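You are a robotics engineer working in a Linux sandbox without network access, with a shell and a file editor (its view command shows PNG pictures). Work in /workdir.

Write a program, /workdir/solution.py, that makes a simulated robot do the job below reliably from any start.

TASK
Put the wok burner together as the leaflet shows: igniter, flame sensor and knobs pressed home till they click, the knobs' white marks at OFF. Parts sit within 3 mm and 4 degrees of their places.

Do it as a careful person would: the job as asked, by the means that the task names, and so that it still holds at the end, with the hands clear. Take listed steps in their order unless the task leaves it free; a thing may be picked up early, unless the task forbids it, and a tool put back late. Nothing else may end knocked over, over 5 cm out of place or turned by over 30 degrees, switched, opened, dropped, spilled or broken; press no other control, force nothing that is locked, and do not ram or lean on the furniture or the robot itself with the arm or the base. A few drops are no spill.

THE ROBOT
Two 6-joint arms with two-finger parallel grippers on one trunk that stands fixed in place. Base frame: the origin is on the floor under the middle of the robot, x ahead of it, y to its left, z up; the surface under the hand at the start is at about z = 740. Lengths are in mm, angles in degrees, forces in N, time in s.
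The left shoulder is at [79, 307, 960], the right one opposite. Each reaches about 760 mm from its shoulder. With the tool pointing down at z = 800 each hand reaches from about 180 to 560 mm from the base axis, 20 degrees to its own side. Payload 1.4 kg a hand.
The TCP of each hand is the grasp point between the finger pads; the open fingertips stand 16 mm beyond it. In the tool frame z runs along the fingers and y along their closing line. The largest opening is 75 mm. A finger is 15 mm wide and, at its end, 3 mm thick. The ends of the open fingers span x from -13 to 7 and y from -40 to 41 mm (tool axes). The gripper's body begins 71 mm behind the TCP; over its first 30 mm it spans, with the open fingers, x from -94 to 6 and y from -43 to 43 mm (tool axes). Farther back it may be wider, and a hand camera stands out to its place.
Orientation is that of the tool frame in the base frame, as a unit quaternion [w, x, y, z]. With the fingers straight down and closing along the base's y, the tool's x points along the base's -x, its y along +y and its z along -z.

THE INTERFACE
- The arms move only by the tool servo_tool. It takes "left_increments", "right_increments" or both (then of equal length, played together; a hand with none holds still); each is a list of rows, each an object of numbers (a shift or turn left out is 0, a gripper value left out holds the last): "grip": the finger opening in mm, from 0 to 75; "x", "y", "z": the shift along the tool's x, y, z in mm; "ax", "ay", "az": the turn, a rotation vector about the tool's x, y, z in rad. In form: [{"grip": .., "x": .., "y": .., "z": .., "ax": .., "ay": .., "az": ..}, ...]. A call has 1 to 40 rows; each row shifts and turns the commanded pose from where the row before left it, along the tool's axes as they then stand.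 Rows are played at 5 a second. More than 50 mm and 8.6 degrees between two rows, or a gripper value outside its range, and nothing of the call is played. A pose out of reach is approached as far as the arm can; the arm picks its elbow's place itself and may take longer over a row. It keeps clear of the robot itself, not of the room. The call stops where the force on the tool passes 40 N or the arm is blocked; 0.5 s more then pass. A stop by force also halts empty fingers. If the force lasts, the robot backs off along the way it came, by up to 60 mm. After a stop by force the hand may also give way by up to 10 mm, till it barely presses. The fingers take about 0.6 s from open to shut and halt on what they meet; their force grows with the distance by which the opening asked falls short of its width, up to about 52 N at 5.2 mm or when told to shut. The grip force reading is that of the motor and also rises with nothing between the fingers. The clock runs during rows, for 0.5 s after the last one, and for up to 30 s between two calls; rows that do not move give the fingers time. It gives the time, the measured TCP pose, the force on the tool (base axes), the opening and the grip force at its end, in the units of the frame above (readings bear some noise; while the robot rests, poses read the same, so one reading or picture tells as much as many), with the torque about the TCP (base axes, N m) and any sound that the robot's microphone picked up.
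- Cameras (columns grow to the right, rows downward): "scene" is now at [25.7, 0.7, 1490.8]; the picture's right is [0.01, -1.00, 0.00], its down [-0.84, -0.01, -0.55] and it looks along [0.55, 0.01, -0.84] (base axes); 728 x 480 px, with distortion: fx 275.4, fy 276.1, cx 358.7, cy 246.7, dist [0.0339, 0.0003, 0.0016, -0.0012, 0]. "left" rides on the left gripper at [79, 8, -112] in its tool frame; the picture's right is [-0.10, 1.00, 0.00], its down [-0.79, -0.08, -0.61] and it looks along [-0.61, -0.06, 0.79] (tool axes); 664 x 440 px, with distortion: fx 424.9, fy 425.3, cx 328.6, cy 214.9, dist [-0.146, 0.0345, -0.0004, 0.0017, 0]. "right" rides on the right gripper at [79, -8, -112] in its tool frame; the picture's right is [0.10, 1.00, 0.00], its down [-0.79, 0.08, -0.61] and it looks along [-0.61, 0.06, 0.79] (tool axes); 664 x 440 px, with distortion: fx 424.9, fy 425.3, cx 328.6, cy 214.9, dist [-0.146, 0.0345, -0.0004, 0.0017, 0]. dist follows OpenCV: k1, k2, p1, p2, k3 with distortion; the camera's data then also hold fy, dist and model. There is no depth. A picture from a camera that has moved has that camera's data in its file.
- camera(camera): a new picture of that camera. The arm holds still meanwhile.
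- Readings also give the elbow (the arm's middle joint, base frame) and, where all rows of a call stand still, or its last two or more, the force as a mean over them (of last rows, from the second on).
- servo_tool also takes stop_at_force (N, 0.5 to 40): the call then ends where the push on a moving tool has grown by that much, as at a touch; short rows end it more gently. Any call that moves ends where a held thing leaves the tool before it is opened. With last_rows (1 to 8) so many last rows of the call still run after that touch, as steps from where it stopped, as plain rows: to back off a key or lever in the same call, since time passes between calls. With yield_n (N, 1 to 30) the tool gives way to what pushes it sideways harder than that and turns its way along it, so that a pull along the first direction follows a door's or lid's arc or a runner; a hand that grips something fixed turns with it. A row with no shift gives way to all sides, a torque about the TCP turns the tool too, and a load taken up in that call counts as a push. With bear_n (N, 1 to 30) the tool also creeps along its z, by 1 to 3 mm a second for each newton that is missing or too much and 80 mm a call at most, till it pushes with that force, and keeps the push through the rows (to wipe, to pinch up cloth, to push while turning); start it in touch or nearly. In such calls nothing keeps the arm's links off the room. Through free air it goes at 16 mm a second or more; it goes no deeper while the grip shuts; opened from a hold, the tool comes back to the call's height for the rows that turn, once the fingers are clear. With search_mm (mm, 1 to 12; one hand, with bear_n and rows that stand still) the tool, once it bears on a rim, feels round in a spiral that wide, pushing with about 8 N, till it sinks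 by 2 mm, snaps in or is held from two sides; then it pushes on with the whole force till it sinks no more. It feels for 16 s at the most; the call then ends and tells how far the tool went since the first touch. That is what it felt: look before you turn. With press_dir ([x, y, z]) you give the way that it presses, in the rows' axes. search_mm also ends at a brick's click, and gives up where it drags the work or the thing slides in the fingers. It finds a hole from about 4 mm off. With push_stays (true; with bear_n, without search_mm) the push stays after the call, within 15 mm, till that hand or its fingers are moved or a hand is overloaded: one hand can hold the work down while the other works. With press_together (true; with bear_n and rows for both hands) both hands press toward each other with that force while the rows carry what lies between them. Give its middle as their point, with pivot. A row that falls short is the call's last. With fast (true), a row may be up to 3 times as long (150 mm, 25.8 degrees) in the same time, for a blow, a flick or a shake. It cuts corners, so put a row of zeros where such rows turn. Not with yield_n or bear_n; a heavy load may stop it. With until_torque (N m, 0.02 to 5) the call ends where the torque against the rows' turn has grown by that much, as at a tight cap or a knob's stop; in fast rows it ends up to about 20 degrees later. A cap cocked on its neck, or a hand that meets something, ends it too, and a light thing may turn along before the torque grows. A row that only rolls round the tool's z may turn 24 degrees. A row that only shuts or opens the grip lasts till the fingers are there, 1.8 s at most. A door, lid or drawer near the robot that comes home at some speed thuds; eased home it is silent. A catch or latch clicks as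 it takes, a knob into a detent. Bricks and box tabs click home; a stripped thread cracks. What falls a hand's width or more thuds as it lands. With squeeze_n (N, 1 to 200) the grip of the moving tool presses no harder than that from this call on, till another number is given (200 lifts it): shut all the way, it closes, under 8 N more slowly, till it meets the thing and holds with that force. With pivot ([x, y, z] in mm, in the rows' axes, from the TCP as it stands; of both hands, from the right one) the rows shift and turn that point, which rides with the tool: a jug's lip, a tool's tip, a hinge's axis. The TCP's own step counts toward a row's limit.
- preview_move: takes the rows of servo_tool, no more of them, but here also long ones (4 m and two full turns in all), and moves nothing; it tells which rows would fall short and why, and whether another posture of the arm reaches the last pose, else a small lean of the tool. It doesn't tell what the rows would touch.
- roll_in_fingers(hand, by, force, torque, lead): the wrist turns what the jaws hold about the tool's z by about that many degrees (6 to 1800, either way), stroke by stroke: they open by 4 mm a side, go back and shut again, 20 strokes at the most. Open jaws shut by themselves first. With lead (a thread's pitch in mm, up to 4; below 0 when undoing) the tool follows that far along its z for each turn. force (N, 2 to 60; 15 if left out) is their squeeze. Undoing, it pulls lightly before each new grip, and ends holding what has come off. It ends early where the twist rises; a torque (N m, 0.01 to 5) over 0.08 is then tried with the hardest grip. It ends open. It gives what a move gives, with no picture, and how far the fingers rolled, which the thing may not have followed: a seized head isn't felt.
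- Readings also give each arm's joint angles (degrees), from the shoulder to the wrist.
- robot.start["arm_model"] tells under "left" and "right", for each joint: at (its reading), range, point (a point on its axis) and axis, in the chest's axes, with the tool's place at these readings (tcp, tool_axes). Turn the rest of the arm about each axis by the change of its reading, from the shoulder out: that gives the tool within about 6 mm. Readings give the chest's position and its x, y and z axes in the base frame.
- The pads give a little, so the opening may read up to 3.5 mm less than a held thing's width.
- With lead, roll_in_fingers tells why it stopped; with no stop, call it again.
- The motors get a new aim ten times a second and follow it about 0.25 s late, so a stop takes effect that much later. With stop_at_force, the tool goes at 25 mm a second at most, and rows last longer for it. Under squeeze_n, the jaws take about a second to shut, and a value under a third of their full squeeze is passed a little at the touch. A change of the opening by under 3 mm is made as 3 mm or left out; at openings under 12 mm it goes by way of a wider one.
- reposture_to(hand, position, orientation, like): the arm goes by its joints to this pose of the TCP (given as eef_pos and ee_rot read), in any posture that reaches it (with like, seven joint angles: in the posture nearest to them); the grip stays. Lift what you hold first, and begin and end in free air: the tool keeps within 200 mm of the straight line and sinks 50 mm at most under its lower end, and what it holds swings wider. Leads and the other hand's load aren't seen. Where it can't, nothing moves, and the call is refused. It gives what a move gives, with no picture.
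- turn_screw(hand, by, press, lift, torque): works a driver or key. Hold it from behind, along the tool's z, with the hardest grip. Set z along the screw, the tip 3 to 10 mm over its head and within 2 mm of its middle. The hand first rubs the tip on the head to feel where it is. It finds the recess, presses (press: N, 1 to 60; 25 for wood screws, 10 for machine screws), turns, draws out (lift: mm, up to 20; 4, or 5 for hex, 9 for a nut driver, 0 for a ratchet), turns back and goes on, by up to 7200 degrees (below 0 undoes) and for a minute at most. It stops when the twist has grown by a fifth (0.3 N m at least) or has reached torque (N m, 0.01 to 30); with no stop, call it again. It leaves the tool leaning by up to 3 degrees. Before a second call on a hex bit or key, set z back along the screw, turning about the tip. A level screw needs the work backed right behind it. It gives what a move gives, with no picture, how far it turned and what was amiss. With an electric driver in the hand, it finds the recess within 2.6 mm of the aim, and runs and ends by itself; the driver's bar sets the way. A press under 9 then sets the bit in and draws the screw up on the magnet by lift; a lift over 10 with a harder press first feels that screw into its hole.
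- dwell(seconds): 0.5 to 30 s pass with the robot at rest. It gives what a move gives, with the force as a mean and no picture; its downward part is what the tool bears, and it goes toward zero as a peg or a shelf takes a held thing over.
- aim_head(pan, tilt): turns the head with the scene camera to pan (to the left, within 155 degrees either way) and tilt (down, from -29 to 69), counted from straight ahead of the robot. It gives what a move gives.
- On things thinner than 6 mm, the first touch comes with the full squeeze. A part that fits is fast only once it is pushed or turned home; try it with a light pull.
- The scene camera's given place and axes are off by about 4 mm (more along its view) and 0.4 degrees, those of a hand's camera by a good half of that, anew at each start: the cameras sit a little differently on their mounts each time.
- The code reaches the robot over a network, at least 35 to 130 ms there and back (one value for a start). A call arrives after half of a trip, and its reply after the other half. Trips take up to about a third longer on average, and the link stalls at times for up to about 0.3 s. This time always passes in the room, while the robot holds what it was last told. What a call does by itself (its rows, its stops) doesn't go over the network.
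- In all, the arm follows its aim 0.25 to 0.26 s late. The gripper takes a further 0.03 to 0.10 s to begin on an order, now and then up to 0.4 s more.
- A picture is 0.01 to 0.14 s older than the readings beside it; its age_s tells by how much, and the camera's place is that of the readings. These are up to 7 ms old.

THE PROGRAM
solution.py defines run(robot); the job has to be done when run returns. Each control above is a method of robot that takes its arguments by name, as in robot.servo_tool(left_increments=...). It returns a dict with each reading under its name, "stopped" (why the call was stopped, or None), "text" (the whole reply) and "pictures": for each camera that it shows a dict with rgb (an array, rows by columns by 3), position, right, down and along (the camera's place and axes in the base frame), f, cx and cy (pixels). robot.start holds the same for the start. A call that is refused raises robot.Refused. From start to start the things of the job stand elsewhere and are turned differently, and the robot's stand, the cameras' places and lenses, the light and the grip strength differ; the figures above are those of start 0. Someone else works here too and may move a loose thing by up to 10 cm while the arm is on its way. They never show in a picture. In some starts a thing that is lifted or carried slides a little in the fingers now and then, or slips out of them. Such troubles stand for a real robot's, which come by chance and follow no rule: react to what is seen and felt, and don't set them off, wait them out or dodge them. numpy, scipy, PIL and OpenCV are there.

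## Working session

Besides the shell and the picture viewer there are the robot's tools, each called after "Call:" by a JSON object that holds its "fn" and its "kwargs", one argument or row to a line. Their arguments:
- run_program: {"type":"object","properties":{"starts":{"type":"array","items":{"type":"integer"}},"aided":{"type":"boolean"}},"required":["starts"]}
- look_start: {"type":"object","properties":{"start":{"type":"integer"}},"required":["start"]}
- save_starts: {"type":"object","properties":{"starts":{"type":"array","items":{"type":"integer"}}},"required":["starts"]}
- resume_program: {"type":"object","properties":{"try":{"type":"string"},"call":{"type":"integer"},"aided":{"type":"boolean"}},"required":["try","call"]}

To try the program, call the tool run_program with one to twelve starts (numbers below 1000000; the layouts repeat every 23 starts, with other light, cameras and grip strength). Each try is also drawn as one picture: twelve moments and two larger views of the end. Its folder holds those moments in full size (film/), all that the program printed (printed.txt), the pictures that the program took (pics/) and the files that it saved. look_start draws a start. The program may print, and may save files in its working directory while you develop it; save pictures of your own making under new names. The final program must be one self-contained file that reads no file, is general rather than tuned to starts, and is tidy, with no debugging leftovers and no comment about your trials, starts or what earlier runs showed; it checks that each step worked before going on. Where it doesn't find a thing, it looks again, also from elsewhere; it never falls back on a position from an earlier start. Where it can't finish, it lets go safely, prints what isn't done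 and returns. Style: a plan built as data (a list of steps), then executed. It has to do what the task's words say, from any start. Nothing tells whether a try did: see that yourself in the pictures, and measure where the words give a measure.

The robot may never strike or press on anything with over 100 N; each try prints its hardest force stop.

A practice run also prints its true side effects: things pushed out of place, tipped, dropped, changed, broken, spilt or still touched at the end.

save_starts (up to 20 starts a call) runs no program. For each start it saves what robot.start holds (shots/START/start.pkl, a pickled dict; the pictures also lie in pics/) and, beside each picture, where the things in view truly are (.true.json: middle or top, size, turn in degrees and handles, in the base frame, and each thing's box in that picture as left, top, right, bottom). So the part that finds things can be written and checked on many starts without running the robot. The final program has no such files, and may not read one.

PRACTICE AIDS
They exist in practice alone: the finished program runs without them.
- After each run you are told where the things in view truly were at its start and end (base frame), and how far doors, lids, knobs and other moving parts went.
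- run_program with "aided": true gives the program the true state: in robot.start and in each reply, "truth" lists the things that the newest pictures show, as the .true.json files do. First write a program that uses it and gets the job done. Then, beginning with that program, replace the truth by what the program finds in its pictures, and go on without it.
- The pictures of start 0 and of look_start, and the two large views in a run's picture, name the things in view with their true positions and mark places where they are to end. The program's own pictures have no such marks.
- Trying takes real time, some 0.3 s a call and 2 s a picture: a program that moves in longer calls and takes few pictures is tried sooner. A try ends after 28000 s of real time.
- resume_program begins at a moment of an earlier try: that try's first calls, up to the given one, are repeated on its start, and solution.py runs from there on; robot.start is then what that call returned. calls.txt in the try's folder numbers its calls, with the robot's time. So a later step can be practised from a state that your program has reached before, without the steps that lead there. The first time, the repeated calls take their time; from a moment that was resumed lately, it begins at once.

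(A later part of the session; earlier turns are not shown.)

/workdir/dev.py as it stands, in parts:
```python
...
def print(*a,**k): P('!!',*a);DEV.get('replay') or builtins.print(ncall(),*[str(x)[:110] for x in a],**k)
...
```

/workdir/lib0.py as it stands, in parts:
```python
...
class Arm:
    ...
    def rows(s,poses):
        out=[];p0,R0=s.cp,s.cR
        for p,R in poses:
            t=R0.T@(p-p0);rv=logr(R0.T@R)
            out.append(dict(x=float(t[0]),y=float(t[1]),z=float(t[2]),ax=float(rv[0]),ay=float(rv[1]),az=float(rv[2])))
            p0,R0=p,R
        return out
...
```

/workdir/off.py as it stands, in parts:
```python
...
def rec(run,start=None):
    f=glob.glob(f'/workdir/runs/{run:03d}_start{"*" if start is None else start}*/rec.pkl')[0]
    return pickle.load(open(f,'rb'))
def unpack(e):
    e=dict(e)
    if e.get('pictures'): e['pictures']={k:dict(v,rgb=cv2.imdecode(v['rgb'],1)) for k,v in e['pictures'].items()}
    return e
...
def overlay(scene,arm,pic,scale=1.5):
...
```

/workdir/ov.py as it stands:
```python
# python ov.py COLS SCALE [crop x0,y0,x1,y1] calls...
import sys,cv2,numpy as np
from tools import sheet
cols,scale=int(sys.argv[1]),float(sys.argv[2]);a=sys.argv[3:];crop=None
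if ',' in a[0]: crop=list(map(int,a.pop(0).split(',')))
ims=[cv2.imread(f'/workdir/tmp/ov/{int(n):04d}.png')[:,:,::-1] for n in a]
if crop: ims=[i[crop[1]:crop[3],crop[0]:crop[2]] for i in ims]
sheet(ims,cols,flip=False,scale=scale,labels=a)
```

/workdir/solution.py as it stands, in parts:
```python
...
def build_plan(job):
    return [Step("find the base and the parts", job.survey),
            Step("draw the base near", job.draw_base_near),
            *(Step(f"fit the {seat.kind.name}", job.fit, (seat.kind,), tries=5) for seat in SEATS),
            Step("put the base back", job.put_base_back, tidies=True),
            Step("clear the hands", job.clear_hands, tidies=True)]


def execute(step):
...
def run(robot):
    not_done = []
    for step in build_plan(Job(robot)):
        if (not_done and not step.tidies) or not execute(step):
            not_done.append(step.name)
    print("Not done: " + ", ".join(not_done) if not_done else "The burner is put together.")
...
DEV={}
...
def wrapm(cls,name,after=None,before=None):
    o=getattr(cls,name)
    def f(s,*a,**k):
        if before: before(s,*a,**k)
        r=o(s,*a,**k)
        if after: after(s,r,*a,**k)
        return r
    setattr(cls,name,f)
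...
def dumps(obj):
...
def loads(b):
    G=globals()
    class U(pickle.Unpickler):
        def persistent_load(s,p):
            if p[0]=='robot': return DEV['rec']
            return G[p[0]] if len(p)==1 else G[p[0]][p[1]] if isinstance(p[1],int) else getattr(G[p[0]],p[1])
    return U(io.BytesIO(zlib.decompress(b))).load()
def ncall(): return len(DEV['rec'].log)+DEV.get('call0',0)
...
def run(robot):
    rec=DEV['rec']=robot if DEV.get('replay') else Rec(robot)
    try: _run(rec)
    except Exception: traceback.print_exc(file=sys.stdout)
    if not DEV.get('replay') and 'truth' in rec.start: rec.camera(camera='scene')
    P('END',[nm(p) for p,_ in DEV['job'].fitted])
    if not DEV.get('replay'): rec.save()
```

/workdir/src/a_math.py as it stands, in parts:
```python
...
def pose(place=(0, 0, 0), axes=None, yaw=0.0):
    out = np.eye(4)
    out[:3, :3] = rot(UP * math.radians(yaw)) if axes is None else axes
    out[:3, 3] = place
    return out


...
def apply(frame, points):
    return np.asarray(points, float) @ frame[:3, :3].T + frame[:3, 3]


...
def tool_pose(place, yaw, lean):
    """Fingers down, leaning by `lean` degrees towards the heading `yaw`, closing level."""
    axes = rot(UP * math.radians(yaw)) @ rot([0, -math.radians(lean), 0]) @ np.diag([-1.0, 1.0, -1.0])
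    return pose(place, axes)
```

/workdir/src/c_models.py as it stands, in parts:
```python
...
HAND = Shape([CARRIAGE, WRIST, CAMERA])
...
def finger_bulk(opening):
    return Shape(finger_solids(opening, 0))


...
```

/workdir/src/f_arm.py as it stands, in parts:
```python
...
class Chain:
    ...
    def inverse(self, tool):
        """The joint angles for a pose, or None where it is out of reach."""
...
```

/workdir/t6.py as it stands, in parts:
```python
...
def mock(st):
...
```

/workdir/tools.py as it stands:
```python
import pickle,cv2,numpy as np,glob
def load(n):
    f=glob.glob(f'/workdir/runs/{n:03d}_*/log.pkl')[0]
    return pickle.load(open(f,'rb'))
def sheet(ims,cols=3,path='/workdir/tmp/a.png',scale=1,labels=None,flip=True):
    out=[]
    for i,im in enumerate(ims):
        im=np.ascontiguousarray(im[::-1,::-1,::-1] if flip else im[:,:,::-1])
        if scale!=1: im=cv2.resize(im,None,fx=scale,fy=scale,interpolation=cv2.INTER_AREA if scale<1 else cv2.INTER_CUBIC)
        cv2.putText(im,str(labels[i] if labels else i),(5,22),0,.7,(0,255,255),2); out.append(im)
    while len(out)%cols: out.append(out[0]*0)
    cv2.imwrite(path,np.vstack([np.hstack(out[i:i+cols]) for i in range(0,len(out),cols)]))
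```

```bash
cd /workdir && show(){ awk -v a=$2 -v b=$3 '{n=$1+0; if(n>=a && n<=b) print}' runs/021_start$1/log.txt | grep -v -E "   look|found \[\]" | cut -c1-210; }; echo 51; show 51 440 490
```

```text
51
440  746    load [ 2.3  0.2 63.3] open 11.7 off [-1.   0.2  3.8] tilt 0.0 yaw -0.5
444  758    load [ 3.5 -0.  63.1] open 11.7 off [-6.9 -1.2 49.1] tilt 2.1 yaw 0.5
446  761    steer err [ 1.1 -0.5  1.8 -0.1 -0.2 -0.1] lag [ 1.4 -4.8 10.7]
447  761    load [ 3.8 -0.2 63.1] open 11.7 off [-4.5  0.5 23.4] tilt 5.3 yaw 0.2
449  763    steer err [0.5 0.3 0.3 0.  0.2 0.2] lag [ 1.1 -4.5 10.2]
449  763   sink [ 1 -1  0]
450  764      sink l lag [ 0.5 -3.   1.1] F [-0.8  2.2 -0.3] off [-3.1  2.3 19.8] tilt 6.1 yaw 0.3 TRUE [400  -2 861] y-137 t6
451  767      sink l lag [-14.9  10.6  -0. ] F [ 3.7 -3.3 -1. ] off [-3.4 -3.2 15.3] tilt 5.3 yaw 0.2 TRUE [398   0 856] y-137 t6
452  769      sink l lag [-16.9 -11.1   5.2] F [ 4.5  0.5 -0.9] off [-1.8 -1.  14.9] tilt 5.6 yaw -0.2 TRUE [398   0 856] y-137 t6
453  772      sink l lag [-0.4 -6.7  5. ] F [-2.2  2.1 -2.6] off [-1.9  0.3  3.4] tilt 1.3 yaw 0.2 TRUE [401   0 844] y-137 t1
454  775      sink l lag [-0.2 -6.4  4.8] F [ 0.7 -0.2 -1.6] off [-1.3  0.3  3.7] tilt 1.1 yaw 0.2 TRUE [401   0 843] y-137 t1
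455  775    load [-3.3 -1.7 66.6] open 11.7 off [ 3.8 -1.4  2.9] tilt 5.9 yaw -2.0
457  778    load [12.1 -0.8 73.2] open 11.7 off [-7.7  3.6 17. ] tilt 8.5 yaw 1.1
472  794   released [  4.1 -22.1  20.3] tilt 5.8 yaw -0.0 TRUE [380   8 843] y-137 t0
472  794 !! Trying to fit the pan support: the hand does not get there.
472  794 TAKE panrt [366.   8. 831.] right w 12 lean 15 stop [   0. -110.   70.] cost 14
478  817    steer err [ 1.1 -0.   1.   0.2 -0.2 -0.2] lag [-0.4 -0.5  0.8]
482  821    steer err [-0.1 -0.4  0.5  0.  -0.1 -0.1] lag [-1.  -0.8 -0.1]
484  822   held: opening 11.4 vs plan [ 1.  -0.4  0.1] tilt 0.2 yaw 0.0
486  826   released [74.8  7.2 94.1] tilt 6.6 yaw -74.9 TRUE [405  39 839] y-140 t18
486  826 !! Trying to fit the pan support: a move was stopped in row 4 (right hand): the held thing left the tool; the commanded pose is now the measured one.
486  826 TAKE panrt [ 456. -202.  744.] right w 12 lean 15 stop [   0. -110.   70.] cost 16
```

```bash
cd /workdir && show(){ awk -v a=$2 -v b=$3 '{n=$1+0; if(n>=a && n<=b) print}' runs/021_start$1/log.txt | grep -v -E "   look|found \[\]" | cut -c1-210; }; echo 60; show 60 385 426; python - <<'E'
import off,collections,re
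s,log=off.rec(21,60)[:2]
for i in (425,426,427):
    n,k,e=log[i-1];print(i,n,{a:len(b) for a,b in k.items()},e['text'][:700].replace('\n',' | '));print(list(e))
E
```

```text
60
385  655   held: opening 11.8 vs plan [ 0.  -0.2  1.9] tilt 0.2 yaw -0.2
388  662    load [ 2.7 -0.2 62.8] open 11.8 off [-10.2  -2.7  44.4] tilt 2.3 yaw 0.4
391  666    steer err [ 0.2 -0.   0.8  0.1 -0.   0.1] lag [ 8.5 -1.8 10.5]
392  666    load [ 2.6 -0.2 62.7] open 11.8 off [ 3.4 -3.9 24.6] tilt 5.8 yaw -0.1
394  669    steer err [ 0.1 -0.1 -1.1 -0.1 -0.2  0.2] lag [ 7.4 -3.4  8.4]
394  669   sink [-1  1  0]
395  670      sink l lag [ 5.9 -1.5  0.8] F [ 1.6 -0.4  1.3] off [ 2.7 -3.3 15.7] tilt 5.7 yaw 0.0 TRUE [529 -15 858] y-47 t6
396  673      sink l lag [19.5 11.4  4.3] F [-0.3 -1.8  0.7] off [ 1.9  3.4 13.8] tilt 5.3 yaw 0.5 TRUE [532 -13 856] y-47 t6
397  676      sink l lag [-4.4 11.5 -3.5] F [ 8.7 -5.6  0.9] off [-1.5  1.5  9.6] tilt 5.1 yaw 0.3 TRUE [530 -11 852] y-47 t6
398  679      sink l lag [ 7.2 -3.9  6.5] F [ 2.2 -2.2 -2.8] off [-0.5  2.1  1.5] tilt 0.9 yaw -0.4 TRUE [530 -13 844] y-47 t2
399  679    load [-1.6  2.9 64.5] open 11.8 off [4.3 3.3 1.7] tilt 7.8 yaw -1.6
401  682    load [ 0.7 -0.1 62.3] open 11.8 off [ 3.5 -3.3 26.9] tilt 11.4 yaw 0.5
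411  691    steer err [ 2.2 -1.5 -3.2  0.2  0.5 -0.1] lag [ 6.6 -2.4  9.3]
412  691    load [ 0.8 -0.2 62.3] open 11.8 off [ 0.6  4.2 27.1] tilt 6.1 yaw 0.7
422  700    steer err [ 4.3 -3.1  0.5 -0.1 -0.2 -0. ] lag [ 7.4 -3.3 11.8]
422  700   sink [-1 -1  0]
423  702      sink l lag [ 4.8 -2.2  2.5] F [ 2.  -1.4  0.9] off [-1.7  1.5 17.7] tilt 5.3 yaw -0.3 TRUE [527  -5 860] y-46 t5
424  705      sink l lag [ -5.8 -12.    0.9] F [ 3.5 -0.2  0.5] off [-1.  -7.6 17.7] tilt 4.7 yaw -0.4 TRUE [522 -11 861] y-46 t4
425  708      sink l lag [-2.4  6.9 -6.1] F [ 2.5 -1.4  0.5] off [-12.6  -8.4  17.4] tilt 3.0 yaw -0.4 TRUE [513  -8 862] y-47 t5
426  709      sink l lag [22.6 -3.5 -7.4] F [-1.2  1.   1.4] off [ -8.2 -10.7  18.5] tilt 1.9 yaw -0.8 TRUE [513  -5 862] y-47 t4
425 servo_tool {'left_increments': 12} time_s: 707.6 | left_eef_pos: [513.7, -20.2, 893.1] | left_ee_rot: [0.19, 0.412, 0.888, -0.073] | left_wrist_force: [2.5, -1.4, 0.5] | left_wrist_torque: [-0.08, -0.08, 0.01] | left_opening: 11.8 | left_grasp_force: 59.2 | left_joint angles: [35.0, 61.5, 0.0, 31.9, 63.5, 85.7, -13.9] | left_elbow: [265.9, 154.9, 1085.9] | right_eef_pos: [265.0, -428.5, 988.2] | right_ee_rot: [0.095, 0.199, 0.975, -0.012] | right_wrist_force: [0.8, 0.2, -0.5] | right_wrist_torque: [0.01, 0.02, 0.05] | right_opening: 27.8 | right_grasp_force: 0.1 | right_joint angles: [-32.3, -6.9, 0.0, 108.3, 68.0, 87.4, -8.9] | right_elbow: [49.9, -294.1, 1222.1] | left joints allow a turn about the tool's z of: [100.0, -130.0] | chest position: [0.1, -0.1, 96
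['stopped', 'text', 'time_s', 'left_eef_pos', 'left_ee_rot', 'left_wrist_force', 'left_wrist_torque', 'left_opening', 'left_grasp_force', 'left_joint angles', 'left_elbow', 'right_eef_pos', 'right_ee_rot', 'right_wrist_force', 'right_wrist_torque', 'right_opening', 'right_grasp_force', 'right_joint angles', 'right_elbow', "left joints allow a turn about the tool's z of", 'chest position', 'chest axes', 'head pan, tilt', 'truth', 'pictures']
426 servo_tool {'left_increments': 13} time_s: 709.4 | left_eef_pos: [516.1, -23.6, 894.1] | left_ee_rot: [0.183, 0.414, 0.888, -0.083] | left_wrist_force: [-1.2, 1.0, 1.4] | left_wrist_torque: [-0.07, -0.05, 0.02] | left_opening: 11.8 | left_grasp_force: 58.5 | left_joint angles: [34.7, 69.0, 0.0, 16.8, 71.7, 84.3, -14.0] | left_elbow: [278.9, 147.9, 1055.1] | left hand out of reach, approached as far as the arm can: row 6 (row 6: the arm can't take that pose from this posture; short by 4.0 mm and 0.0 degrees) | right_eef_pos: [265.0, -428.5, 988.3] | right_ee_rot: [0.095, 0.199, 0.975, -0.012] | right_wrist_force: [0.0, 0.0, -0.1] | right_wrist_torque: [0.01, 0.02, 0.01] | right_opening: 27.8 | right_grasp_force: 0.0 | right_joint angles: [-32.3, -6.9, 0.0, 1
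['stopped', 'text', 'time_s', 'left_eef_pos', 'left_ee_rot', 'left_wrist_force', 'left_wrist_torque', 'left_opening', 'left_grasp_force', 'left_joint angles', 'left_elbow', 'left hand out of reach, approached as far as the arm can', 'right_eef_pos', 'right_ee_rot', 'right_wrist_force', 'right_wrist_torque', 'right_opening', 'right_grasp_force', 'right_joint angles', 'right_elbow', "left joints allow a turn about the tool's z of", 'chest position', 'chest axes', 'head pan, tilt', 'truth', 'pictures']
427 servo_tool {'left_increments': 11} time_s: 712.3 | left_eef_pos: [518.4, -23.1, 894.0] | left_ee_rot: [0.186, 0.411, 0.889, -0.083] | left_wrist_force: [-2.8, 1.2, 0.5] | left_wrist_torque: [-0.15, -0.04, -0.04] | left_opening: 11.8 | left_grasp_force: 59.0 | left_joint angles: [34.6, 69.4, 0.0, 16.1, 71.7, 84.3, -13.9] | left_elbow: [280.0, 147.9, 1053.1] | right_eef_pos: [264.9, -428.7, 988.3] | right_ee_rot: [0.095, 0.2, 0.975, -0.012] | right_wrist_force: [1.5, -1.3, 0.7] | right_wrist_torque: [0.03, 0.02, -0.02] | right_opening: 27.8 | right_grasp_force: 0.0 | right_joint angles: [-32.3, -6.9, 0.0, 108.3, 68.0, 87.4, -8.9] | right_elbow: [49.9, -294.1, 1222.1] | left joints allow a turn about the tool's z of: [100.0, -130.0] | chest position: [0.1, -0.1, 9
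['stopped', 'text', 'time_s', 'left_eef_pos', 'left_ee_rot', 'left_wrist_force', 'left_wrist_torque', 'left_opening', 'left_grasp_force', 'left_joint angles', 'left_elbow', 'right_eef_pos', 'right_ee_rot', 'right_wrist_force', 'right_wrist_torque', 'right_opening', 'right_grasp_force', 'right_joint angles', 'right_elbow', "left joints allow a turn about the tool's z of", 'chest position', 'chest axes', 'head pan, tilt', 'truth', 'pictures']
```

```bash
cd /workdir && cat > rp.py <<'E'
# exact replay: python rp.py RUN START FROM UPTO -> tmp/ov/CALL.png overlays, tmp/st/CALL.pkl states (before each look)
# begins at the last job pickle at or before FROM; NEW=1 uses the current solution.py
import sys,glob,os,pickle,shutil,io
import off
from off import Replay
run_,start,frm,upto=map(int,sys.argv[1:5])
d=glob.glob(f'/workdir/runs/{run_:03d}_start{start}')[0]
src=open('/workdir/solution.py' if os.environ.get('NEW') else d+'/solution.py').read()
exec(compile(src,'sol','exec'))
for p in ('tmp/ov','tmp/st'): shutil.rmtree(p,ignore_errors=True);os.makedirs(p)
class Rp(Replay):
    t=0
    def __init__(s,*a):
        super().__init__(*a);s.full=s.log;s.log=[];s.Refused=KeyError
    def __getattr__(s,name):
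        def f(**kw):
            if ncall()>=upto or len(s.log)>=len(s.full): sys.stdout.flush();os._exit(0)
            n,k,e=s.full[len(s.log)]
            assert n==name,(n,name,len(s.log))
            s.log.append((n,k,e));s.last=off.unpack(e);s.t=e.get('time_s',s.t);return s.last
        return f
r=Rp(run_,start);DEV['replay']=True;DEV['dir']='tmp/st'
def before(s,arm,gripping=False):
    if ncall()+1>=frm: open(f'tmp/st/{ncall()+1:04d}.pkl','wb').write(dumps((s,arm,gripping,r.full[len(r.log)][2])))
wrapm(Scene,'look',before=before)
def on_look(s,arm,pic):
    if ncall()>=frm: cv2.imwrite(f'tmp/ov/{ncall():04d}.png',off.overlay(s,arm,pic,2)[:,:,::-1])
DEV['on_look']=on_look
jobs=[f for f in sorted(glob.glob(d+'/job_*.pkl')) if int(f[-8:-4])<=frm]
if jobs:
    DEV['rec']=r;job,n=loads(open(jobs[-1],'rb').read());DEV['job']=job
    c0=loads(base64.b64decode(STATE))[1] if 'STATE' in globals() else 0
    DEV['call0']=c0;r.log=r.full[:n-c0]
    for step in build_plan(job)[2+len(job.fitted):]: execute(step)
else: run(r)
E
time python rp.py 21 60 385 413 > tmp/rp.txt; ls tmp/ov; python ov.py 3 0.7 300,150,1050,800 385 388 392 399 401 412
```

```text
0385.png
0388.png
0392.png
0399.png
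0401.png
0412.png
real	0m10.424s
user	0m13.971s
sys	0m0.222s
```

View /workdir/tmp/a.png

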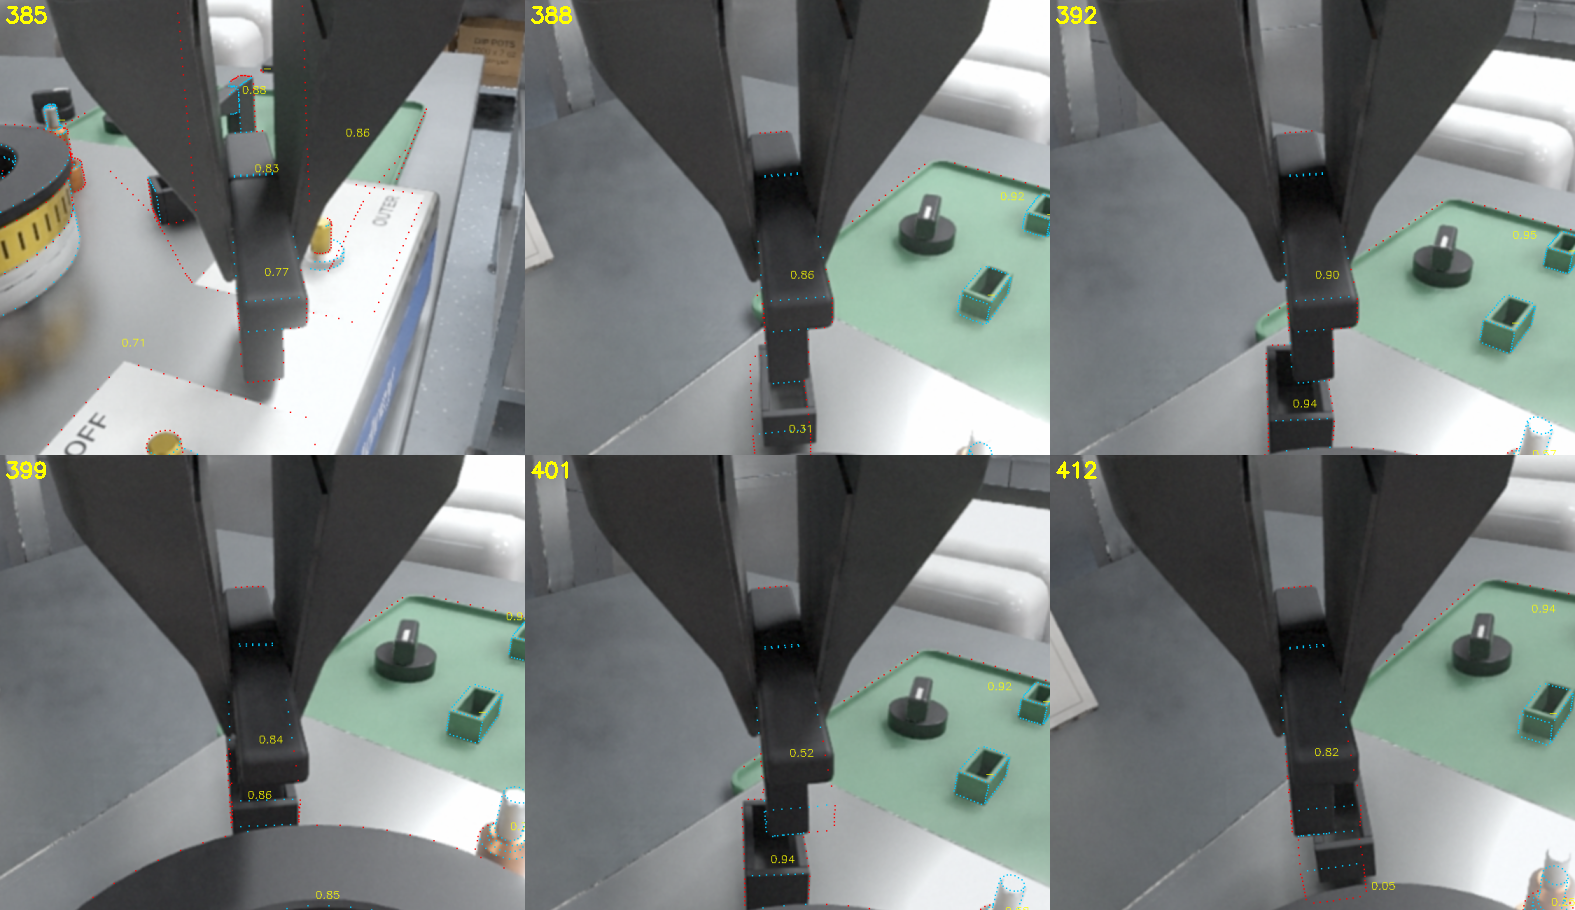

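```bash
cd /workdir && cat > ev.py <<'E'
# python ev.py RUN [START]: slips, stops, short rows; and where a slipped thing is next seen
import off,sys,glob,numpy as np,pickle
for f in sorted(glob.glob('/workdir/runs/%03d_start%s/rec.pkl'%(int(sys.argv[1]),sys.argv[2] if len(sys.argv)>2 else '*'))):
    s,log=pickle.load(open(f,'rb'))[:2];print(f.split('/')[-2],len(log));prev=None;short=[]
    for i,(n,k,e) in enumerate(log,1):
        if 'left_eef_pos' not in e: continue
        if 'out of reach' in e['text']: short.append(i)
        if e.get('heard') and 'snap' not in str(e['heard']): print('  ',i,'heard',e['heard'])
        if e.get('stopped'):
            sd='left' if 'left' in ''.join(k) else 'right';print('  ',i,e['stopped'][:62],'from',np.array(prev[sd+'_eef_pos'],int),'to',np.array(e[sd+'_eef_pos'],int),end=' ')
            p=np.array(prev[sd+'_eef_pos']);held=[t for _,_,d in log[max(i-4,0):i-1] for t in d.get('truth') or [] if 'base' not in t['name'] and 'tray' not in t['name']]
            if held and 'held thing' in e['stopped']:
                h=min(held[::-1],key=lambda t:np.linalg.norm(t['centre']-p));print(h['name'],h['centre'],end=' ->')
                old=[t['centre'] for _,_,d in log[:i-1] for t in d.get('truth') or [] if t['name']==h['name']];out=[]
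                for _,_,d in log[i-1:i+25]:
                    for t in d.get('truth') or []:
                        if t['name']==h['name'] and (t['centre'] not in old) and len(out)<3: old.append(t['centre']);out.append((t['centre'],t['yaw'],t['tilt']))
                print(out,end='')
            print()
        if n=='servo_tool': prev=e
    if short: print('   short',short)
E
python ev.py 21; grep -h -A12 -i "side effect" runs/021_start55/*.txt | head -5; ls runs/021_start55
```

```text
021_start46 657
   short [246]
021_start48 673
021_start50 899
   304 stopped in row 7 (left hand): the held thing left the tool; th from [379 432 772] to [381 433 907] inner cap [382.0, 433.0, 762.0] ->[([362.0, 471.0, 755.0], 140.0, 168), ([362.0, 470.0, 755.0], 140.0, 169), ([361.0, 474.0, 756.0], 140.0, 165)]
021_start51 1012
   486 stopped in row 4 (right hand): the held thing left the tool; t from [383   1 901] to [384   2 962] pan support [376.0, 6.0, 858.0] ->[([405.0, 39.0, 839.0], -140.0, 18), ([443.0, -195.0, 797.0], -88.0, 1), ([312.0, 79.0, 874.0], -64.0, 1)]
   short [581]
021_start55 688
   296 stopped in row 5 (left hand): the held thing left the tool; th from [466 468 770] to [469 470 859] outer cap ring [493.0, 426.0, 754.0] ->[([488.0, 432.0, 750.0], -88.0, 0), ([489.0, 432.0, 750.0], -90.0, 0), ([482.0, 430.0, 755.0], -90.0, 2)]
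   372 heard thud
   372 stopped in row 8 (left hand): the held thing left the tool; th from [373 429 777] to [374 431 918] inner cap [378.0, 424.0, 763.0] ->[([388.0, 391.0, 751.0], 100.0, 180), ([388.0, 392.0, 751.0], 101.0, 180), ([394.0, 394.0, 758.0], 100.0, 179)]
   417 stopped in row 4 (right hand): the held thing left the tool; t from [ 532 -319  814] to [ 507 -321  858] pan support [535.0, -317.0, 790.0] ->[([459.0, -317.0, 794.0], -91.0, 1), ([508.0, 77.0, 923.0], 38.0, 4), ([523.0, 104.0, 881.0], 42.0, 2)]
   503 stopped in row 5 (left hand): the held thing left the tool; th from [320  67 893] to [325  63 960] pan support [313.0, 84.0, 859.0] ->[([243.0, 136.0, 715.0], 125.0, 167), ([63.0, 353.0, 6.0], -12.0, 90), ([535.0, -197.0, 777.0], -91.0, 0)]
   504 heard thud, thud
021_start60 863
   446 heard thud
   short [426]
021_start66 808
   short [691, 692, 695, 697, 698]
021_start68 323
calls.txt
film
film.png
job_0071.pkl
job_0086.pkl
job_0107.pkl
job_0123.pkl
job_0143.pkl
job_0199.pkl
job_0225.pkl
job_0259.pkl
job_0283.pkl
job_0296.pkl
job_0325.pkl
job_0362.pkl
job_0372.pkl
job_0405.pkl
job_0417.pkl
job_0454.pkl
job_0503.pkl
job_0546.pkl
job_0554.pkl
job_0614.pkl
job_0634.pkl
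log.txt
pics
printed.txt
rec.pkl
solution.py
```

```bash
cd /workdir && for r in 12 13 14 15 16 17 18 19 20; do python ev.py $r 2>&1 | cut -c1-260; done
```

```text
012_start0 18
012_start2 18
012_start22 18
012_start4 18
012_start41 18
013_start23 20
013_start27 20
013_start33 20
013_start45 20
014_start1 252
   161 stopped in row 4 (right hand): the force on the tool passed it from [396  40 845] to [402  48 848] 
   short [161, 207]
015_start1 219
016_start1 800
   short [342]
016_start30 786
   264 stopped in row 8 (left hand): the held thing left the tool; th from [466 457 764] to [472 459 920] outer cap ring [489.0, 420.0, 752.0] ->[([476.0, 447.0, 750.0], -90.0, 0)]
   short [420, 488, 592]
017_start1 33
018_start1 97
   short [97]
019_start1 255
   255 stopped in row 3 (left hand): the force on the tool passed its from [352  83 834] to [346  80 834] 
020_start1 55
```

```bash
cd /workdir && python - <<'E'
import off,numpy as np
for run,st,c in ((16,30,264),(21,50,304),(21,55,296),(21,55,372),(21,55,417),(21,55,503),(21,51,486)):
    s,log=off.rec(run,st)[:2]
    n,k,e=log[c-1];sd=list(k)[0][:-11];rows=k[sd+'_increments']
    print(st,c,e['stopped'][:32],'t %.1f'%(e['time_s']-log[c-2][2]['time_s']),'cum',np.cumsum([np.linalg.norm([r['x'],r['y'],r['z']]) for r in rows[:9]]).round(),'open',[log[j][2][sd+'_opening'] for j in range(c-4,c)],'F',log[c-2][2][sd+'_grasp_force'],'z',[int(log[j][2][sd+'_eef_pos'][2]) for j in range(c-3,c)], 'dt',round(log[c-2][2]['time_s']-log[c-4][2]['time_s'],1))
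E
```

```text
Traceback (most recent call last):
  File "<stdin>", line 5, in <module>
KeyError: 'left_opening'
```

```bash
cd /workdir && python - <<'E'
import off,numpy as np
for run,st,c in ((16,30,264),(21,50,304),(21,55,296),(21,55,372),(21,55,417),(21,55,503),(21,51,486)):
    s,log=off.rec(run,st)[:2]
    n,k,e=log[c-1];sd=list(k)[0][:-11];rows=k[sd+'_increments'];L=[l[2] for l in log[c-5:c] if l[0]=='servo_tool']
    print(st,c,e['stopped'][:16],'t %.1f'%(e['time_s']-log[c-2][2]['time_s']),'cum',np.cumsum([np.linalg.norm([r['x'],r['y'],r['z']]) for r in rows[:9]]).round(),'open',[l[sd+'_opening'] for l in L],'F',L[-2][sd+'_grasp_force'],'z',[int(l[sd+'_eef_pos'][2]) for l in L], 't',[l['time_s'] for l in L])
E
```

```text
30 264 stopped in row 8 t 2.6 cum [  6.  22.  47.  75. 104. 129. 145. 151. 151.] open [36.8, 21.3, 21.3, 0.0] F 58.1 z [761, 761, 764, 920] t [456.6, 457.6, 459.5, 462.1]
50 304 stopped in row 7 t 2.0 cum [  6.  22.  46.  75. 103. 127. 144. 149. 149.] open [57.7, 40.6, 40.6, 0.0] F 54.6 z [761, 761, 772, 907] t [611.3, 612.8, 614.9, 616.9]
55 296 stopped in row 5 t 2.1 cum [  6.  21.  45.  73. 101. 124. 140. 146. 146.] open [36.5, 21.4, 21.4, 0.0] F 53.2 z [766, 765, 770, 859] t [597.6, 598.7, 600.7, 602.8]
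55 372 stopped in row 8 t 2.5 cum [  6.  21.  45.  72. 100. 124. 139. 145. 145.] open [58.2, 40.9, 40.9, 0.0] F 54.0 z [764, 764, 777, 918] t [713.7, 715.3, 717.3, 719.8]
55 417 stopped in row 4 t 1.8 cum [  4.  17.  37.  62.  89. 117. 141. 161. 174.] open [27.5, 11.8, 11.8, 0.0] F 54.0 z [800, 801, 814, 858] t [789.6, 790.6, 793.4, 795.2]
55 503 stopped in row 5 t 1.4 cum [  9.  30.  51.  60.  60.  65.  80. 103. 131.] open [27.5, 11.8, 11.8, 0.0] F 54.5 z [877, 877, 893, 960] t [922.2, 923.3, 926.1, 927.5]
51 486 stopped in row 4 t 1.6 cum [13. 40. 54. 54. 54. 56. 59. 64. 69.] open [27.9, 11.4, 11.4, 0.0] F 58.0 z [885, 885, 901, 962] t [820.8, 821.8, 824.5, 826.1]
```

```bash
cd /workdir && cat t6.py pl.sh; ls shots | tr '\n' ' '; python - <<'E'
import json,glob,numpy as np
for s in range(23):
    T={}
    for f in glob.glob(f'shots/{s}/pics/*.true.json')+glob.glob(f'shots/{s}/*.true.json'):
        d=json.load(open(f));d=d if isinstance(d,list) else d.get('things',d)
        for t in d: T[(t['name'],tuple(t.get('centre') or t.get('middle')))]=t
    o=[]
    for (n,c),t in T.items():
        if 'base' in n or 'tray' in n: continue
        r=np.hypot(c[0]-60,abs(c[1])-300)
        if r>575: o.append('%s %d,%d r%d y%d'%(n[-8:],c[0],c[1],r,t.get('yaw',0)))
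    print(s,len(T),o)
E
```

```text
# planner on true layouts
from off import *
import json
class R: pass
def truth(st):
    T={}
    for f in glob.glob(f'/workdir/shots/{st}/pics/*.true.json'):
        for t in json.load(open(f))['things']: T[(t['name'],tuple(t['centre']))]=t
    return list(T.values())
KINDS={k.name:k for k in (BODY,OUTER_CROWN,CAP_RING,INNER_CROWN,INNER_CAP,SUPPORT,IGNITER,SENSOR,KNOB)}
def mock(st):
    r=R();r.start=pickle.load(open(f'/workdir/shots/{st}/start.pkl','rb'));sc=Scene(r)
    for t in truth(st):
        k=IGNITER if 'igniter' in t['name'] else KNOB if 'knob' in t['name'] else KINDS.get(t['name']);f=pose((*t['centre'][:2],t['foot_top_z'][0]),yaw=t['yaw'])
        if k: th=Thing(sc.belief,stored(k),k)
        elif 'tray' in t['name']: th=Thing(sc.belief,TRAY);sc.trays.append(th);f=pose(f[:3,3],yaw=wrap(t['yaw']*2+180)/2 if t['size'][0]>t['size'][1] else t['yaw'])
        elif 'base' in t['name']: th=sc.base=Thing(sc.belief,BASE)
        else: continue
        if k is SUPPORT: f=f@pose((22.5,0,0))
        th.put(sc.belief,f,np.zeros(6));sc.things.append(th)
    return sc
if __name__=='__main__':
  for st in map(int,sys.argv[1:]):
    sc=mock(st);b=sc.base
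    if len(sc.things)<16: print(st,'only',len(sc.things))
    if len(sc.trays)<2: continue
    tp=np.mean([t.frame()[:3,3] for t in sc.trays],0);b.put(sc.belief,pose((tp[0]-60,tp[1],TABLE),yaw=round(yaw_of(b.frame())/90)*90),np.zeros(6))
    out=[];done=[];t0=time.time()
    R_=sc.mover.arms[1]
    slots=sorted(SLOTS,key=lambda s:-(b.frame()@s)[:2,3]@[2,1])
    seats=[(IGNITER,pose((-72,30,70))),(SENSOR,pose((72,30,70))),(BODY,pose((0,30,70))),(OUTER_CROWN,pose((0,30,86))),(CAP_RING,pose((0,30,96))),(INNER_CROWN,pose((0,30,86))),(INNER_CAP,pose((0,30,107)))]+[(SUPPORT,s) for s in slots]+[(KNOB,s) for s in SPINDLES]
    for i,(k,loc) in enumerate(seats):
        seat=Site(b,loc,k.entry);stops=[]
        if k.clicks: stops.append(seat)
        if k is SUPPORT: stops+=[Site(b,l,16) for kk,l in seats[i+1:] if kk is SUPPORT]
        if k is KNOB: stops+=[Site(b,pose((0,-110,PLATE),yaw=y),0) for y in range(0,360,30)]
        parts=[t for t in sc.things if t.kind is k and t not in done];txt=k.name[:3]+k.name[-2:]+':'
        for n in range(4):
            hs=[(Planner(sc,p).first_hop(stops,seat),p) for p in parts];hs=[h for h in hs if h[0]]
            if not hs: txt+='NONE' if parts else '-';break
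            h,p=min(hs,key=lambda x:x[0].cost);parts=[p]
            a=p.frame()@h.hold;p.shape=k.shape;p.put(b,h.site.local@h.spin,np.zeros(6));c=p.frame()@h.hold
            hd=lambda f:math.degrees(math.atan2(-f[0,1],f[1,1]))
            txt+='%s%s%.0f(%.0f>%.0f)'%(h.arm.side[0].upper(),' bd'[k.grips.index(h.grip)].strip() if not k.is_round else '',180-tilt_of(h.hold),hd(a),hd(c))+('[%.0f]'%h.cost if n==0 else '')
            if h.is_last: done.append(p);break
        out.append(txt)
    print(st,b.frame()[:2,3].round(),'%.0fs'%(time.time()-t0),' '.join(out),flush=True)
(timeout 570 python t6.py 0 2 4 6 8 10 12 14 16 18 20 22 > tmp/o1.txt & timeout 570 python t6.py 1 3 5 7 9 11 13 15 17 19 21 > tmp/o2.txt; wait); sort -n tmp/o1.txt tmp/o2.txt | grep -v only| sed -E 's/ (burdy|outwn|outng|innwn|innap|igner|flaor):[^ ]*//g; s/panrt://g; s/knoob:/k:/g'
0 1 10 11 12 13 14 15 16 17 18 19 2 20 21 22 3 4 5 6 7 8 9 0 15 ['gas knob 787,-281 r727 y121']
1 16 ['gas knob 648,-298 r588 y-134']
2 16 ['gas knob 693,-283 r633 y-151', 'gas knob 630,-385 r576 y-167']
3 16 ['gas knob 700,-230 r643 y-134']
4 16 ['gas knob 731,-224 r675 y60']
5 16 ['gas knob 693,-185 r643 y18']
6 16 ['er crown 604,493 r577 y-90', 'gas knob 708,-119 r672 y165']
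7 16 ['gas knob 689,-182 r639 y38']
8 14 []
9 16 ['gas knob 621,-160 r578 y-42', 'gas knob 701,-264 r642 y93']
10 16 ['er crown 618,447 r577 y-88']
11 16 ['gas knob 642,-216 r588 y50']
12 15 ['gas knob 630,-208 r577 y134']
13 16 []
14 16 ['er crown 639,421 r591 y-96', 'gas knob 700,-280 r640 y119']
15 16 ['gas knob 700,-308 r640 y-88']
16 16 ['gas knob 694,-294 r634 y31']
17 16 ['er crown 610,485 r580 y-90', 'gas knob 724,-234 r667 y-102']
18 16 ['er crown 618,488 r588 y-86', 'gas knob 729,-122 r692 y44']
19 16 ['er crown 607,485 r577 y-91', 'gas knob 697,-158 r652 y-21']
20 16 ['er crown 603,530 r589 y-90', 'gas knob 627,-132 r591 y-12', 'gas knob 754,-211 r699 y7']
21 16 ['er crown 608,493 r580 y-89', 'gas knob 694,-167 r647 y-69']
22 16 ['er crown 622,438 r578 y-90', 'gas knob 624,-154 r582 y19']
```

```bash
cd /workdir && cat > t8.py <<'E'
from t6 import *
sc=mock(0);arm=sc.mover.arms[1];ch=arm.chain
print(np.array(sc.robot.start['arm_model']['right']['range']));print(ch.points.round(),ch.wrist.round(),ch.tool[:3,3].round())
for lim in (20,5):
    ch.limits[2,0]=math.radians(lim);o=[]
    for lean in range(30,95,5):
        r=max(r for r in range(400,900,2) if ch.inverse(tool_pose((60+r,-300,770),0,lean)) is not None);o.append((lean,r))
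    print(lim,o)
for roll in (0,20,40,60,75,90,110):
  o=[]
  for lean in range(40,90,5):
    t=tool_pose((0,0,0),0,lean)@pose(yaw=roll)
    z=lambda s:apply(t,s.points)[:,2].min()
    o.append('%d:%.0f/%.0f'%(lean,z(HAND)-z(finger_bulk(0)),z(HAND)-z(finger_bulk(75))))
  print(roll,*o)
E
python t8.py; show(){ awk -v a=$2 -v b=$3 '{n=$1+0; if(n>=a && n<=b) print}' runs/021_start$1/log.txt | grep -v -E "found \[\]" | cut -c1-170; }; show 66 676 725
```

```text
[[-148.  173.]
 [ -88.  118.]
 [   0.    0.]
 [   2.  175.]
 [ -88.   88.]
 [   2.  178.]
 [-118.  118.]]
[[  60. -300.  919.]
 [  79. -296.  960.]
 [ 120. -286. 1221.]
 [ 366. -229. 1233.]
 [ 404. -220. 1159.]
 [ 366. -229. 1123.]] [ 366. -229. 1159.] [ 321. -228.  992.]
20 [(30, 614), (35, 636), (40, 654), (45, 672), (50, 690), (55, 706), (60, 720), (65, 732), (70, 740), (75, 748), (80, 752), (85, 754), (90, 754)]
5 [(30, 616), (35, 636), (40, 656), (45, 674), (50, 690), (55, 706), (60, 720), (65, 732), (70, 742), (75, 748), (80, 754), (85, 756), (90, 754)]
0 40:28/28 45:16/16 50:5/5 55:-9/-9 60:-24/-24 65:-39/-39 70:-53/-53 75:-67/-67 80:-80/-80 85:-93/-93
20 40:26/34 45:14/23 50:1/11 55:-12/-1 60:-26/-15 65:-41/-29 70:-55/-43 75:-69/-56 80:-82/-69 85:-91/-79
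40 40:27/43 45:18/35 50:6/25 55:-6/14 60:-18/3 65:-32/-11 70:-46/-24 75:-60/-36 80:-70/-47 85:-75/-51
60 40:18/39 45:10/33 50:2/27 55:-6/20 60:-15/13 65:-23/7 70:-31/-0 75:-39/-8 80:-45/-13 85:-50/-18
75 40:13/36 45:5/30 50:-3/24 55:-12/18 60:-20/12 65:-28/5 70:-36/-2 75:-43/-8 80:-43/-7 85:-43/-6
90 40:11/35 45:2/29 50:-6/23 55:-14/17 60:-22/10 65:-30/4 70:-38/-3 75:-45/-9 80:-44/-8 85:-43/-6
110 40:-6/17 45:-16/9 50:-26/1 55:-35/-6 60:-45/-15 65:-51/-19 70:-51/-18 75:-52/-18 80:-52/-17 85:-52/-17
684 1264    steer err [-0.4  0.3 -0.1  0.2 -0.2  0.1] lag [-1.4  1.6 -0.4]
686 1265    look r f0.95 knoob0.93
686 1265   held: opening 39.4 vs plan [ 0.1  0.1 -0.5] tilt 0.7 yaw 0.4
690 1277    look r f0.95 tray0.90 tray0.88 base0.79 flaor0.74 panrt0.92 panrt0.85 panrt0.95 outwn0.89 igner0.82 knoob0.96 knoob0.90
690 1277    load [21.1  0.3 25.9] open 39.4 off [ 0.5  0.7 39.7] tilt 0.3 yaw -0.3
696 1288    look r f0.95 knoob0.90
696 1288    load [21.2  0.4 25.9] open 39.4 off [-167.7  267.9  195.9] tilt 10.2 yaw -5.3
703 1297    look r f0.86 knoob0.08
703 1297   released [-182.9  280.5  201.7] tilt 11.0 yaw -5.0 TRUE [516  86 843] y-45 t0
703 1297 !! Trying to fit the knob: the hand is held up.
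703 1297 TAKE knoob [546.  55. 940.] left w 39 lean 45 stop [  55. -110.   74.] cost 17
707 1315    look l f0.86 knoob0.05
712 1320    look l f0.87 tray0.83
712 1320   released [-182.7  280.5  201.7] tilt 11.0 yaw -5.0 TRUE [516  86 843] y-45 t0
712 1320 !! Trying to fit the knob: it is not where it was.
716 1334    look r f0.58 tray0.94 base0.80 flaor0.59 panrt0.94 panrt0.65 outwn0.59 innap0.11 burdy0.81 outng0.81
716 1334    found [('knoob', [492.0, -79.0, 744.0], 0.89)]
716 1334 TAKE knoob [492. -79. 744.] right w 13 lean 5 last [  55. -110.   74.] cost 7
719 1346    look r f0.75 tray0.93 base0.36 knoob0.94
720 1349    steer err [ 0.8  0.9  0.9  0.  -0.2 -0.2] lag [-1.2 -0.4 -4.3]
721 1349    look r f0.66 tray0.91 knoob0.93
```

```bash
cd /workdir && python - <<'E'
import off,numpy as np
for run,st,cs in ((21,66,(691,692,695,697,698)),(21,46,(246,)),(21,51,(581,)),(16,1,(342,)),(16,30,(420,488,592))):
    s,log=off.rec(run,st)[:2]
    for c in cs:
        n,k,e=log[c-1];sd=list(k)[0][:-11];rows=k[sd+'_increments']
        print(st,c,sd,len(rows),e[sd+'_eef_pos'],e[sd+'_joint angles'],[str(v)[:260] for a,v in e.items() if 'reach' in a])
s,log=off.rec(21,66)[:2];print([(c,log[c-1][2]['right_eef_pos'],log[c-1][2]['right_joint angles']) for c in (689,693,694)])
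E
```

```text
66 691 right 9 [310.8, 146.7, 872.0] [72.4, 42.7, 0.0, 79.7, 35.0, 140.7, 65.2] ["row 5 (row 5: the arm would meet the robot's body; short by 6.0 mm and 0.0 degrees)"]
66 692 right 5 [309.8, 147.2, 872.0] [72.5, 42.7, 0.0, 79.7, 35.0, 140.7, 65.2] ["row 2 (row 2: the arm would meet the robot's body; short by 4.0 mm and 0.0 degrees)"]
66 695 right 40 [563.7, 41.6, 971.1] [39.0, 62.2, 0.0, 19.9, 59.1, 116.4, 34.5] ["row 18 (row 18: the arm can't take that pose from this posture; short by 13.0 mm and 0.0 degrees)"]
66 697 right 40 [558.9, 45.6, 978.4] [39.6, 63.6, 0.0, 15.5, 61.9, 116.5, 34.8] ["row 5 (row 5: the arm can't take that pose from this posture; short by 3.0 mm and 0.0 degrees)"]
66 698 right 6 [555.7, 48.9, 977.9] [40.1, 63.5, 0.0, 15.6, 62.1, 116.7, 35.2] ["row 2 (row 2: the arm can't take that pose from this posture; short by 5.0 mm and 0.0 degrees)"]
46 246 left 6 [465.2, -30.0, 875.5] [35.8, 69.9, 0.0, 18.5, 82.0, 90.5, 46.7] ['row 4 (row 4: joint 4 at its end (1 is at the shoulder); short by 6.0 mm and 0.0 degrees)']
51 581 left 9 [494.1, 8.5, 916.7] [32.4, 64.9, 0.0, 18.7, 80.0, 81.5, -14.9] ["row 5 (row 5: the arm can't take that pose from this posture; short by 5.0 mm and 0.0 degrees)"]
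1 342 right 9 [480.4, 53.7, 914.4] [39.7, 66.7, 0.0, 16.3, 74.5, 88.8, 0.0] ["row 8 (row 8: the arm can't take that pose from this posture; short by 3.0 mm and 0.0 degrees)"]
30 420 right 9 [515.5, 108.3, 907.8] [41.4, 69.8, 0.0, 16.1, 58.6, 87.2, -4.5] ['row 4 (row 4: the arm is stretched; short by 5.0 mm and 0.0 degrees)']
30 488 right 9 [515.2, 112.4, 921.7] [41.9, 67.2, 0.0, 18.7, 56.8, 88.4, -3.0] ['row 5 (row 5: the arm is stretched; short by 6.0 mm and 0.0 degrees)']
30 592 right 9 [512.1, 106.3, 930.7] [41.3, 66.9, 0.0, 16.8, 59.7, 86.8, -3.3] ['row 7 (row 7: the arm is stretched; short by 5.0 mm and 0.0 degrees)']
[(689, [310.5, 147.9, 887.6], [72.4, 41.8, 0.0, 77.5, 38.1, 140.7, 65.2]), (693, [311.8, 146.4, 904.6], [72.1, 41.4, 0.0, 74.0, 43.1, 140.4, 65.5]), (694, [311.3, 146.2, 922.9], [72.2, 40.8, 0.0, 70.7, 47.3, 140.4, 65.5])]
```

```bash
cd /workdir && cat > sh.sh <<'E'
# sh.sh RUN START FROM TO [grep -v pattern]
awk -v a=$3 -v b=$4 '{n=$1+0; if(n>=a && n<=b) print}' runs/0$1_start$2/log.txt | grep -v -E "found \[\]|${5:-   look}" | sed -E 's/ +/ /g; s/\[ /[/g' | cut -c1-${W:-175}
E
bash sh.sh 21 46 195 250 '   look|load'; echo; bash sh.sh 21 48 200 240 '   look|load|steer'
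```

```text
198 367 steer err [-0.4 0.3 -1. -0.1 0.1 0.1] lag [3. -6. 12.9]
198 367 sink None
199 369 sink l lag [2.2 -4.8 4.4] F [0.2 -0.5 -2.5] off [1.3 1.3 6.8] tilt 0.6 yaw 105.0 TRUE [455 -48 842] y-69 t1
201 370 sink l lag [1.7 -5. 10.4] F [-7.8 5.7 -4.4] off [-0.1 -0.4 3.9] tilt 0.7 yaw 104.9 TRUE [456 -46 838] y-69 t0
202 373 sink l lag [10.5 6.2 9.4] F [-9.7 2.8 -4.6] off [-4. 3.1 3. ] tilt 1.3 yaw 104.7 TRUE [457 -45 838] y-69 t1
203 375 sink l lag [2.4 -6.9 7.3] F [-3.5 2.5 -1.9] off [-0.9 0.1 4. ] tilt 1.2 yaw 104.8 TRUE [457 -45 838] y-69 t1
204 378 sink l lag [1.3 -6.5 7.2] F [3.2 -2.7 -2.6] off [1.3 -0.1 4.3] tilt 0.5 yaw 104.5 TRUE [456 -46 838] y-69 t0
215 388 steer err [-0.6 -0.1 -0.4 -0. -0. -0. ] lag [1.9 -5.8 12.6]
220 392 steer err [-0.4 -0.2 0.8 -0. -0. 0. ] lag [2.7 -5.3 13.5]
220 392 sink None
221 394 sink l lag [2.9 -5. 6.9] F [2.6 -1.9 -1.3] off [0. 0.6 4.5] tilt 0.1 yaw 105.2 TRUE [456 -47 838] y-68 t0
223 396 sink l lag [3.2 -4. 9.7] F [-5.4 5.2 -3.4] off [-0.7 -0.2 3.9] tilt 0.2 yaw 105.5 TRUE [456 -46 838] y-68 t0
224 398 sink l lag [10.6 10.2 7.7] F [5.7 -7.5 -1.5] off [-3.7 3. 3.6] tilt 0.9 yaw 105.3 TRUE [457 -45 838] y-68 t0
225 400 sink l lag [4.3 -4.9 7.5] F [-6.6 4.3 -2.2] off [-0.8 0.3 3.2] tilt 0.2 yaw 105.7 TRUE [457 -45 838] y-68 t0
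226 403 sink l lag [3.8 -5.1 6.4] F [7.9 -6.1 -0.3] off [-0.8 0.9 4.4] tilt 0.5 yaw 105.9 TRUE [458 -45 838] y-68 t0
231 408 steer err [-0.6 -1.3 -1.6 0.5 0.6 -0. ] lag [-5.2 -0.6 11.8]
237 413 steer err [0.2 0.6 0.3 -0.1 -0.1 0.1] lag [-2. -0.9 11. ]
237 413 sink None
238 415 sink l lag [0.8 -1.2 5.6] F [1.4 -2.4 -0.7] off [-0.8 -1.3 3.5] tilt 0.1 yaw 105.3 TRUE [455 -46 838] y-68 t0
240 416 sink l lag [0.1 -1.5 9. ] F [-5.3 4.1 -4.7] off [-0.6 -1.3 3.3] tilt 0.3 yaw 105.5 TRUE [455 -46 838] y-68 t0
241 419 sink l lag [16.8 -2.2 10.3] F [5.9 -7.2 -1.9] off [-0.6 4.1 4.1] tilt 1.5 yaw 105.0 TRUE [458 -46 838] y-69 t1
242 421 sink l lag [-0.6 -1.9 5.7] F [-2.6 0.9 -2.7] off [-0.8 0.5 3.4] tilt 0.6 yaw 105.4 TRUE [457 -45 838] y-69 t1
243 424 sink l lag [0.7 -1.9 5.4] F [3.1 -2.4 -0.3] off [-0.1 -1.2 4. ] tilt 0.5 yaw 105.2 TRUE [456 -45 838] y-68 t0
250 436 steer err [-0.9 -0.3 1.3 0.1 -0.1 -0.2] lag [2.9 -3.7 15.6]

200 368 sink None
201 370 sink l lag [5.3 -2.9 5.7] F [4.1 -1.7 -0.2] off [-0.1 -0.7 4.5] tilt 0.3 yaw 120.0 TRUE [460 7 839] y-54 t0
203 371 sink l lag [4.6 -2.4 9.3] F [-1.3 1.2 -3.2] off [-0.7 -1.2 4.6] tilt 0.2 yaw 119.9 TRUE [460 7 839] y-54 t0
204 374 sink l lag [22.5 -9.8 13.3] F [-3.5 0.9 -1.8] off [0.6 3.3 4.6] tilt 0.6 yaw 119.8 TRUE [463 5 839] y-55 t0
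205 376 sink l lag [1.7 -2.9 5.8] F [1.3 -1.1 -1.1] off [0.8 2. 4.7] tilt 0.7 yaw 119.6 TRUE [463 5 840] y-55 t0
206 379 sink l lag [2.4 -3. 5.7] F [-0.5 0.3 -1.7] off [1. 1. 4.7] tilt 0.6 yaw 119.7 TRUE [463 6 840] y-54 t0
219 390 sink None
220 392 sink l lag [3.8 -3.3 7. ] F [3.2 -1.9 -0.8] off [1.6 0.2 4.9] tilt 0.9 yaw 119.8 TRUE [462 5 840] y-55 t0
222 393 sink l lag [3.6 -3.2 9.9] F [-2.2 1.7 -3.2] off [-0.3 -0.5 4.9] tilt 0.1 yaw 119.6 TRUE [461 6 840] y-55 t0
223 396 sink l lag [-6. 11.1 7. ] F [7.2 -6.8 -2. ] off [-4.9 -1.4 4. ] tilt 1.0 yaw 119.7 TRUE [461 7 839] y-55 t1
224 398 sink l lag [5.1 -5. 6.9] F [1.7 -0.2 -0.5] off [-2.1 -0.1 4.5] tilt 0.2 yaw 120.0 TRUE [461 7 839] y-54 t0
225 401 sink l lag [4.5 -4.5 7. ] F [-3.6 3.4 -1.5] off [-0.6 -0.1 4.5] tilt 0.4 yaw 120.0 TRUE [462 7 839] y-54 t0
232 407 sink None
233 409 sink l lag [3.6 -4.7 3.7] F [-0.1 0.2 0.4] off [0.1 0.3 4.4] tilt 0.2 yaw 120.2 TRUE [461 6 839] y-54 t0
235 410 sink l lag [4. -3.2 7.4] F [-6.5 3.1 -2.3] off [0.5 -0.7 4. ] tilt 0.1 yaw 119.7 TRUE [461 6 839] y-54 t0
236 412 sink l lag [8.9 8.9 5.1] F [-4. -1. -2.6] off [-3.4 1. 3.7] tilt 0.7 yaw 119.6 TRUE [462 8 839] y-55 t0
237 415 sink l lag [3. -5.9 4. ] F [-1.1 0.6 0. ] off [-0.8 0.4 4.2] tilt 0.1 yaw 119.7 TRUE [462 7 839] y-54 t0
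238 417 sink l lag [3.4 -5.4 4.2] F [-5.2 2.9 -1.9] off [-0.1 -0.3 3.7] tilt 0.6 yaw 120.1 TRUE [462 7 839] y-54 t1
```

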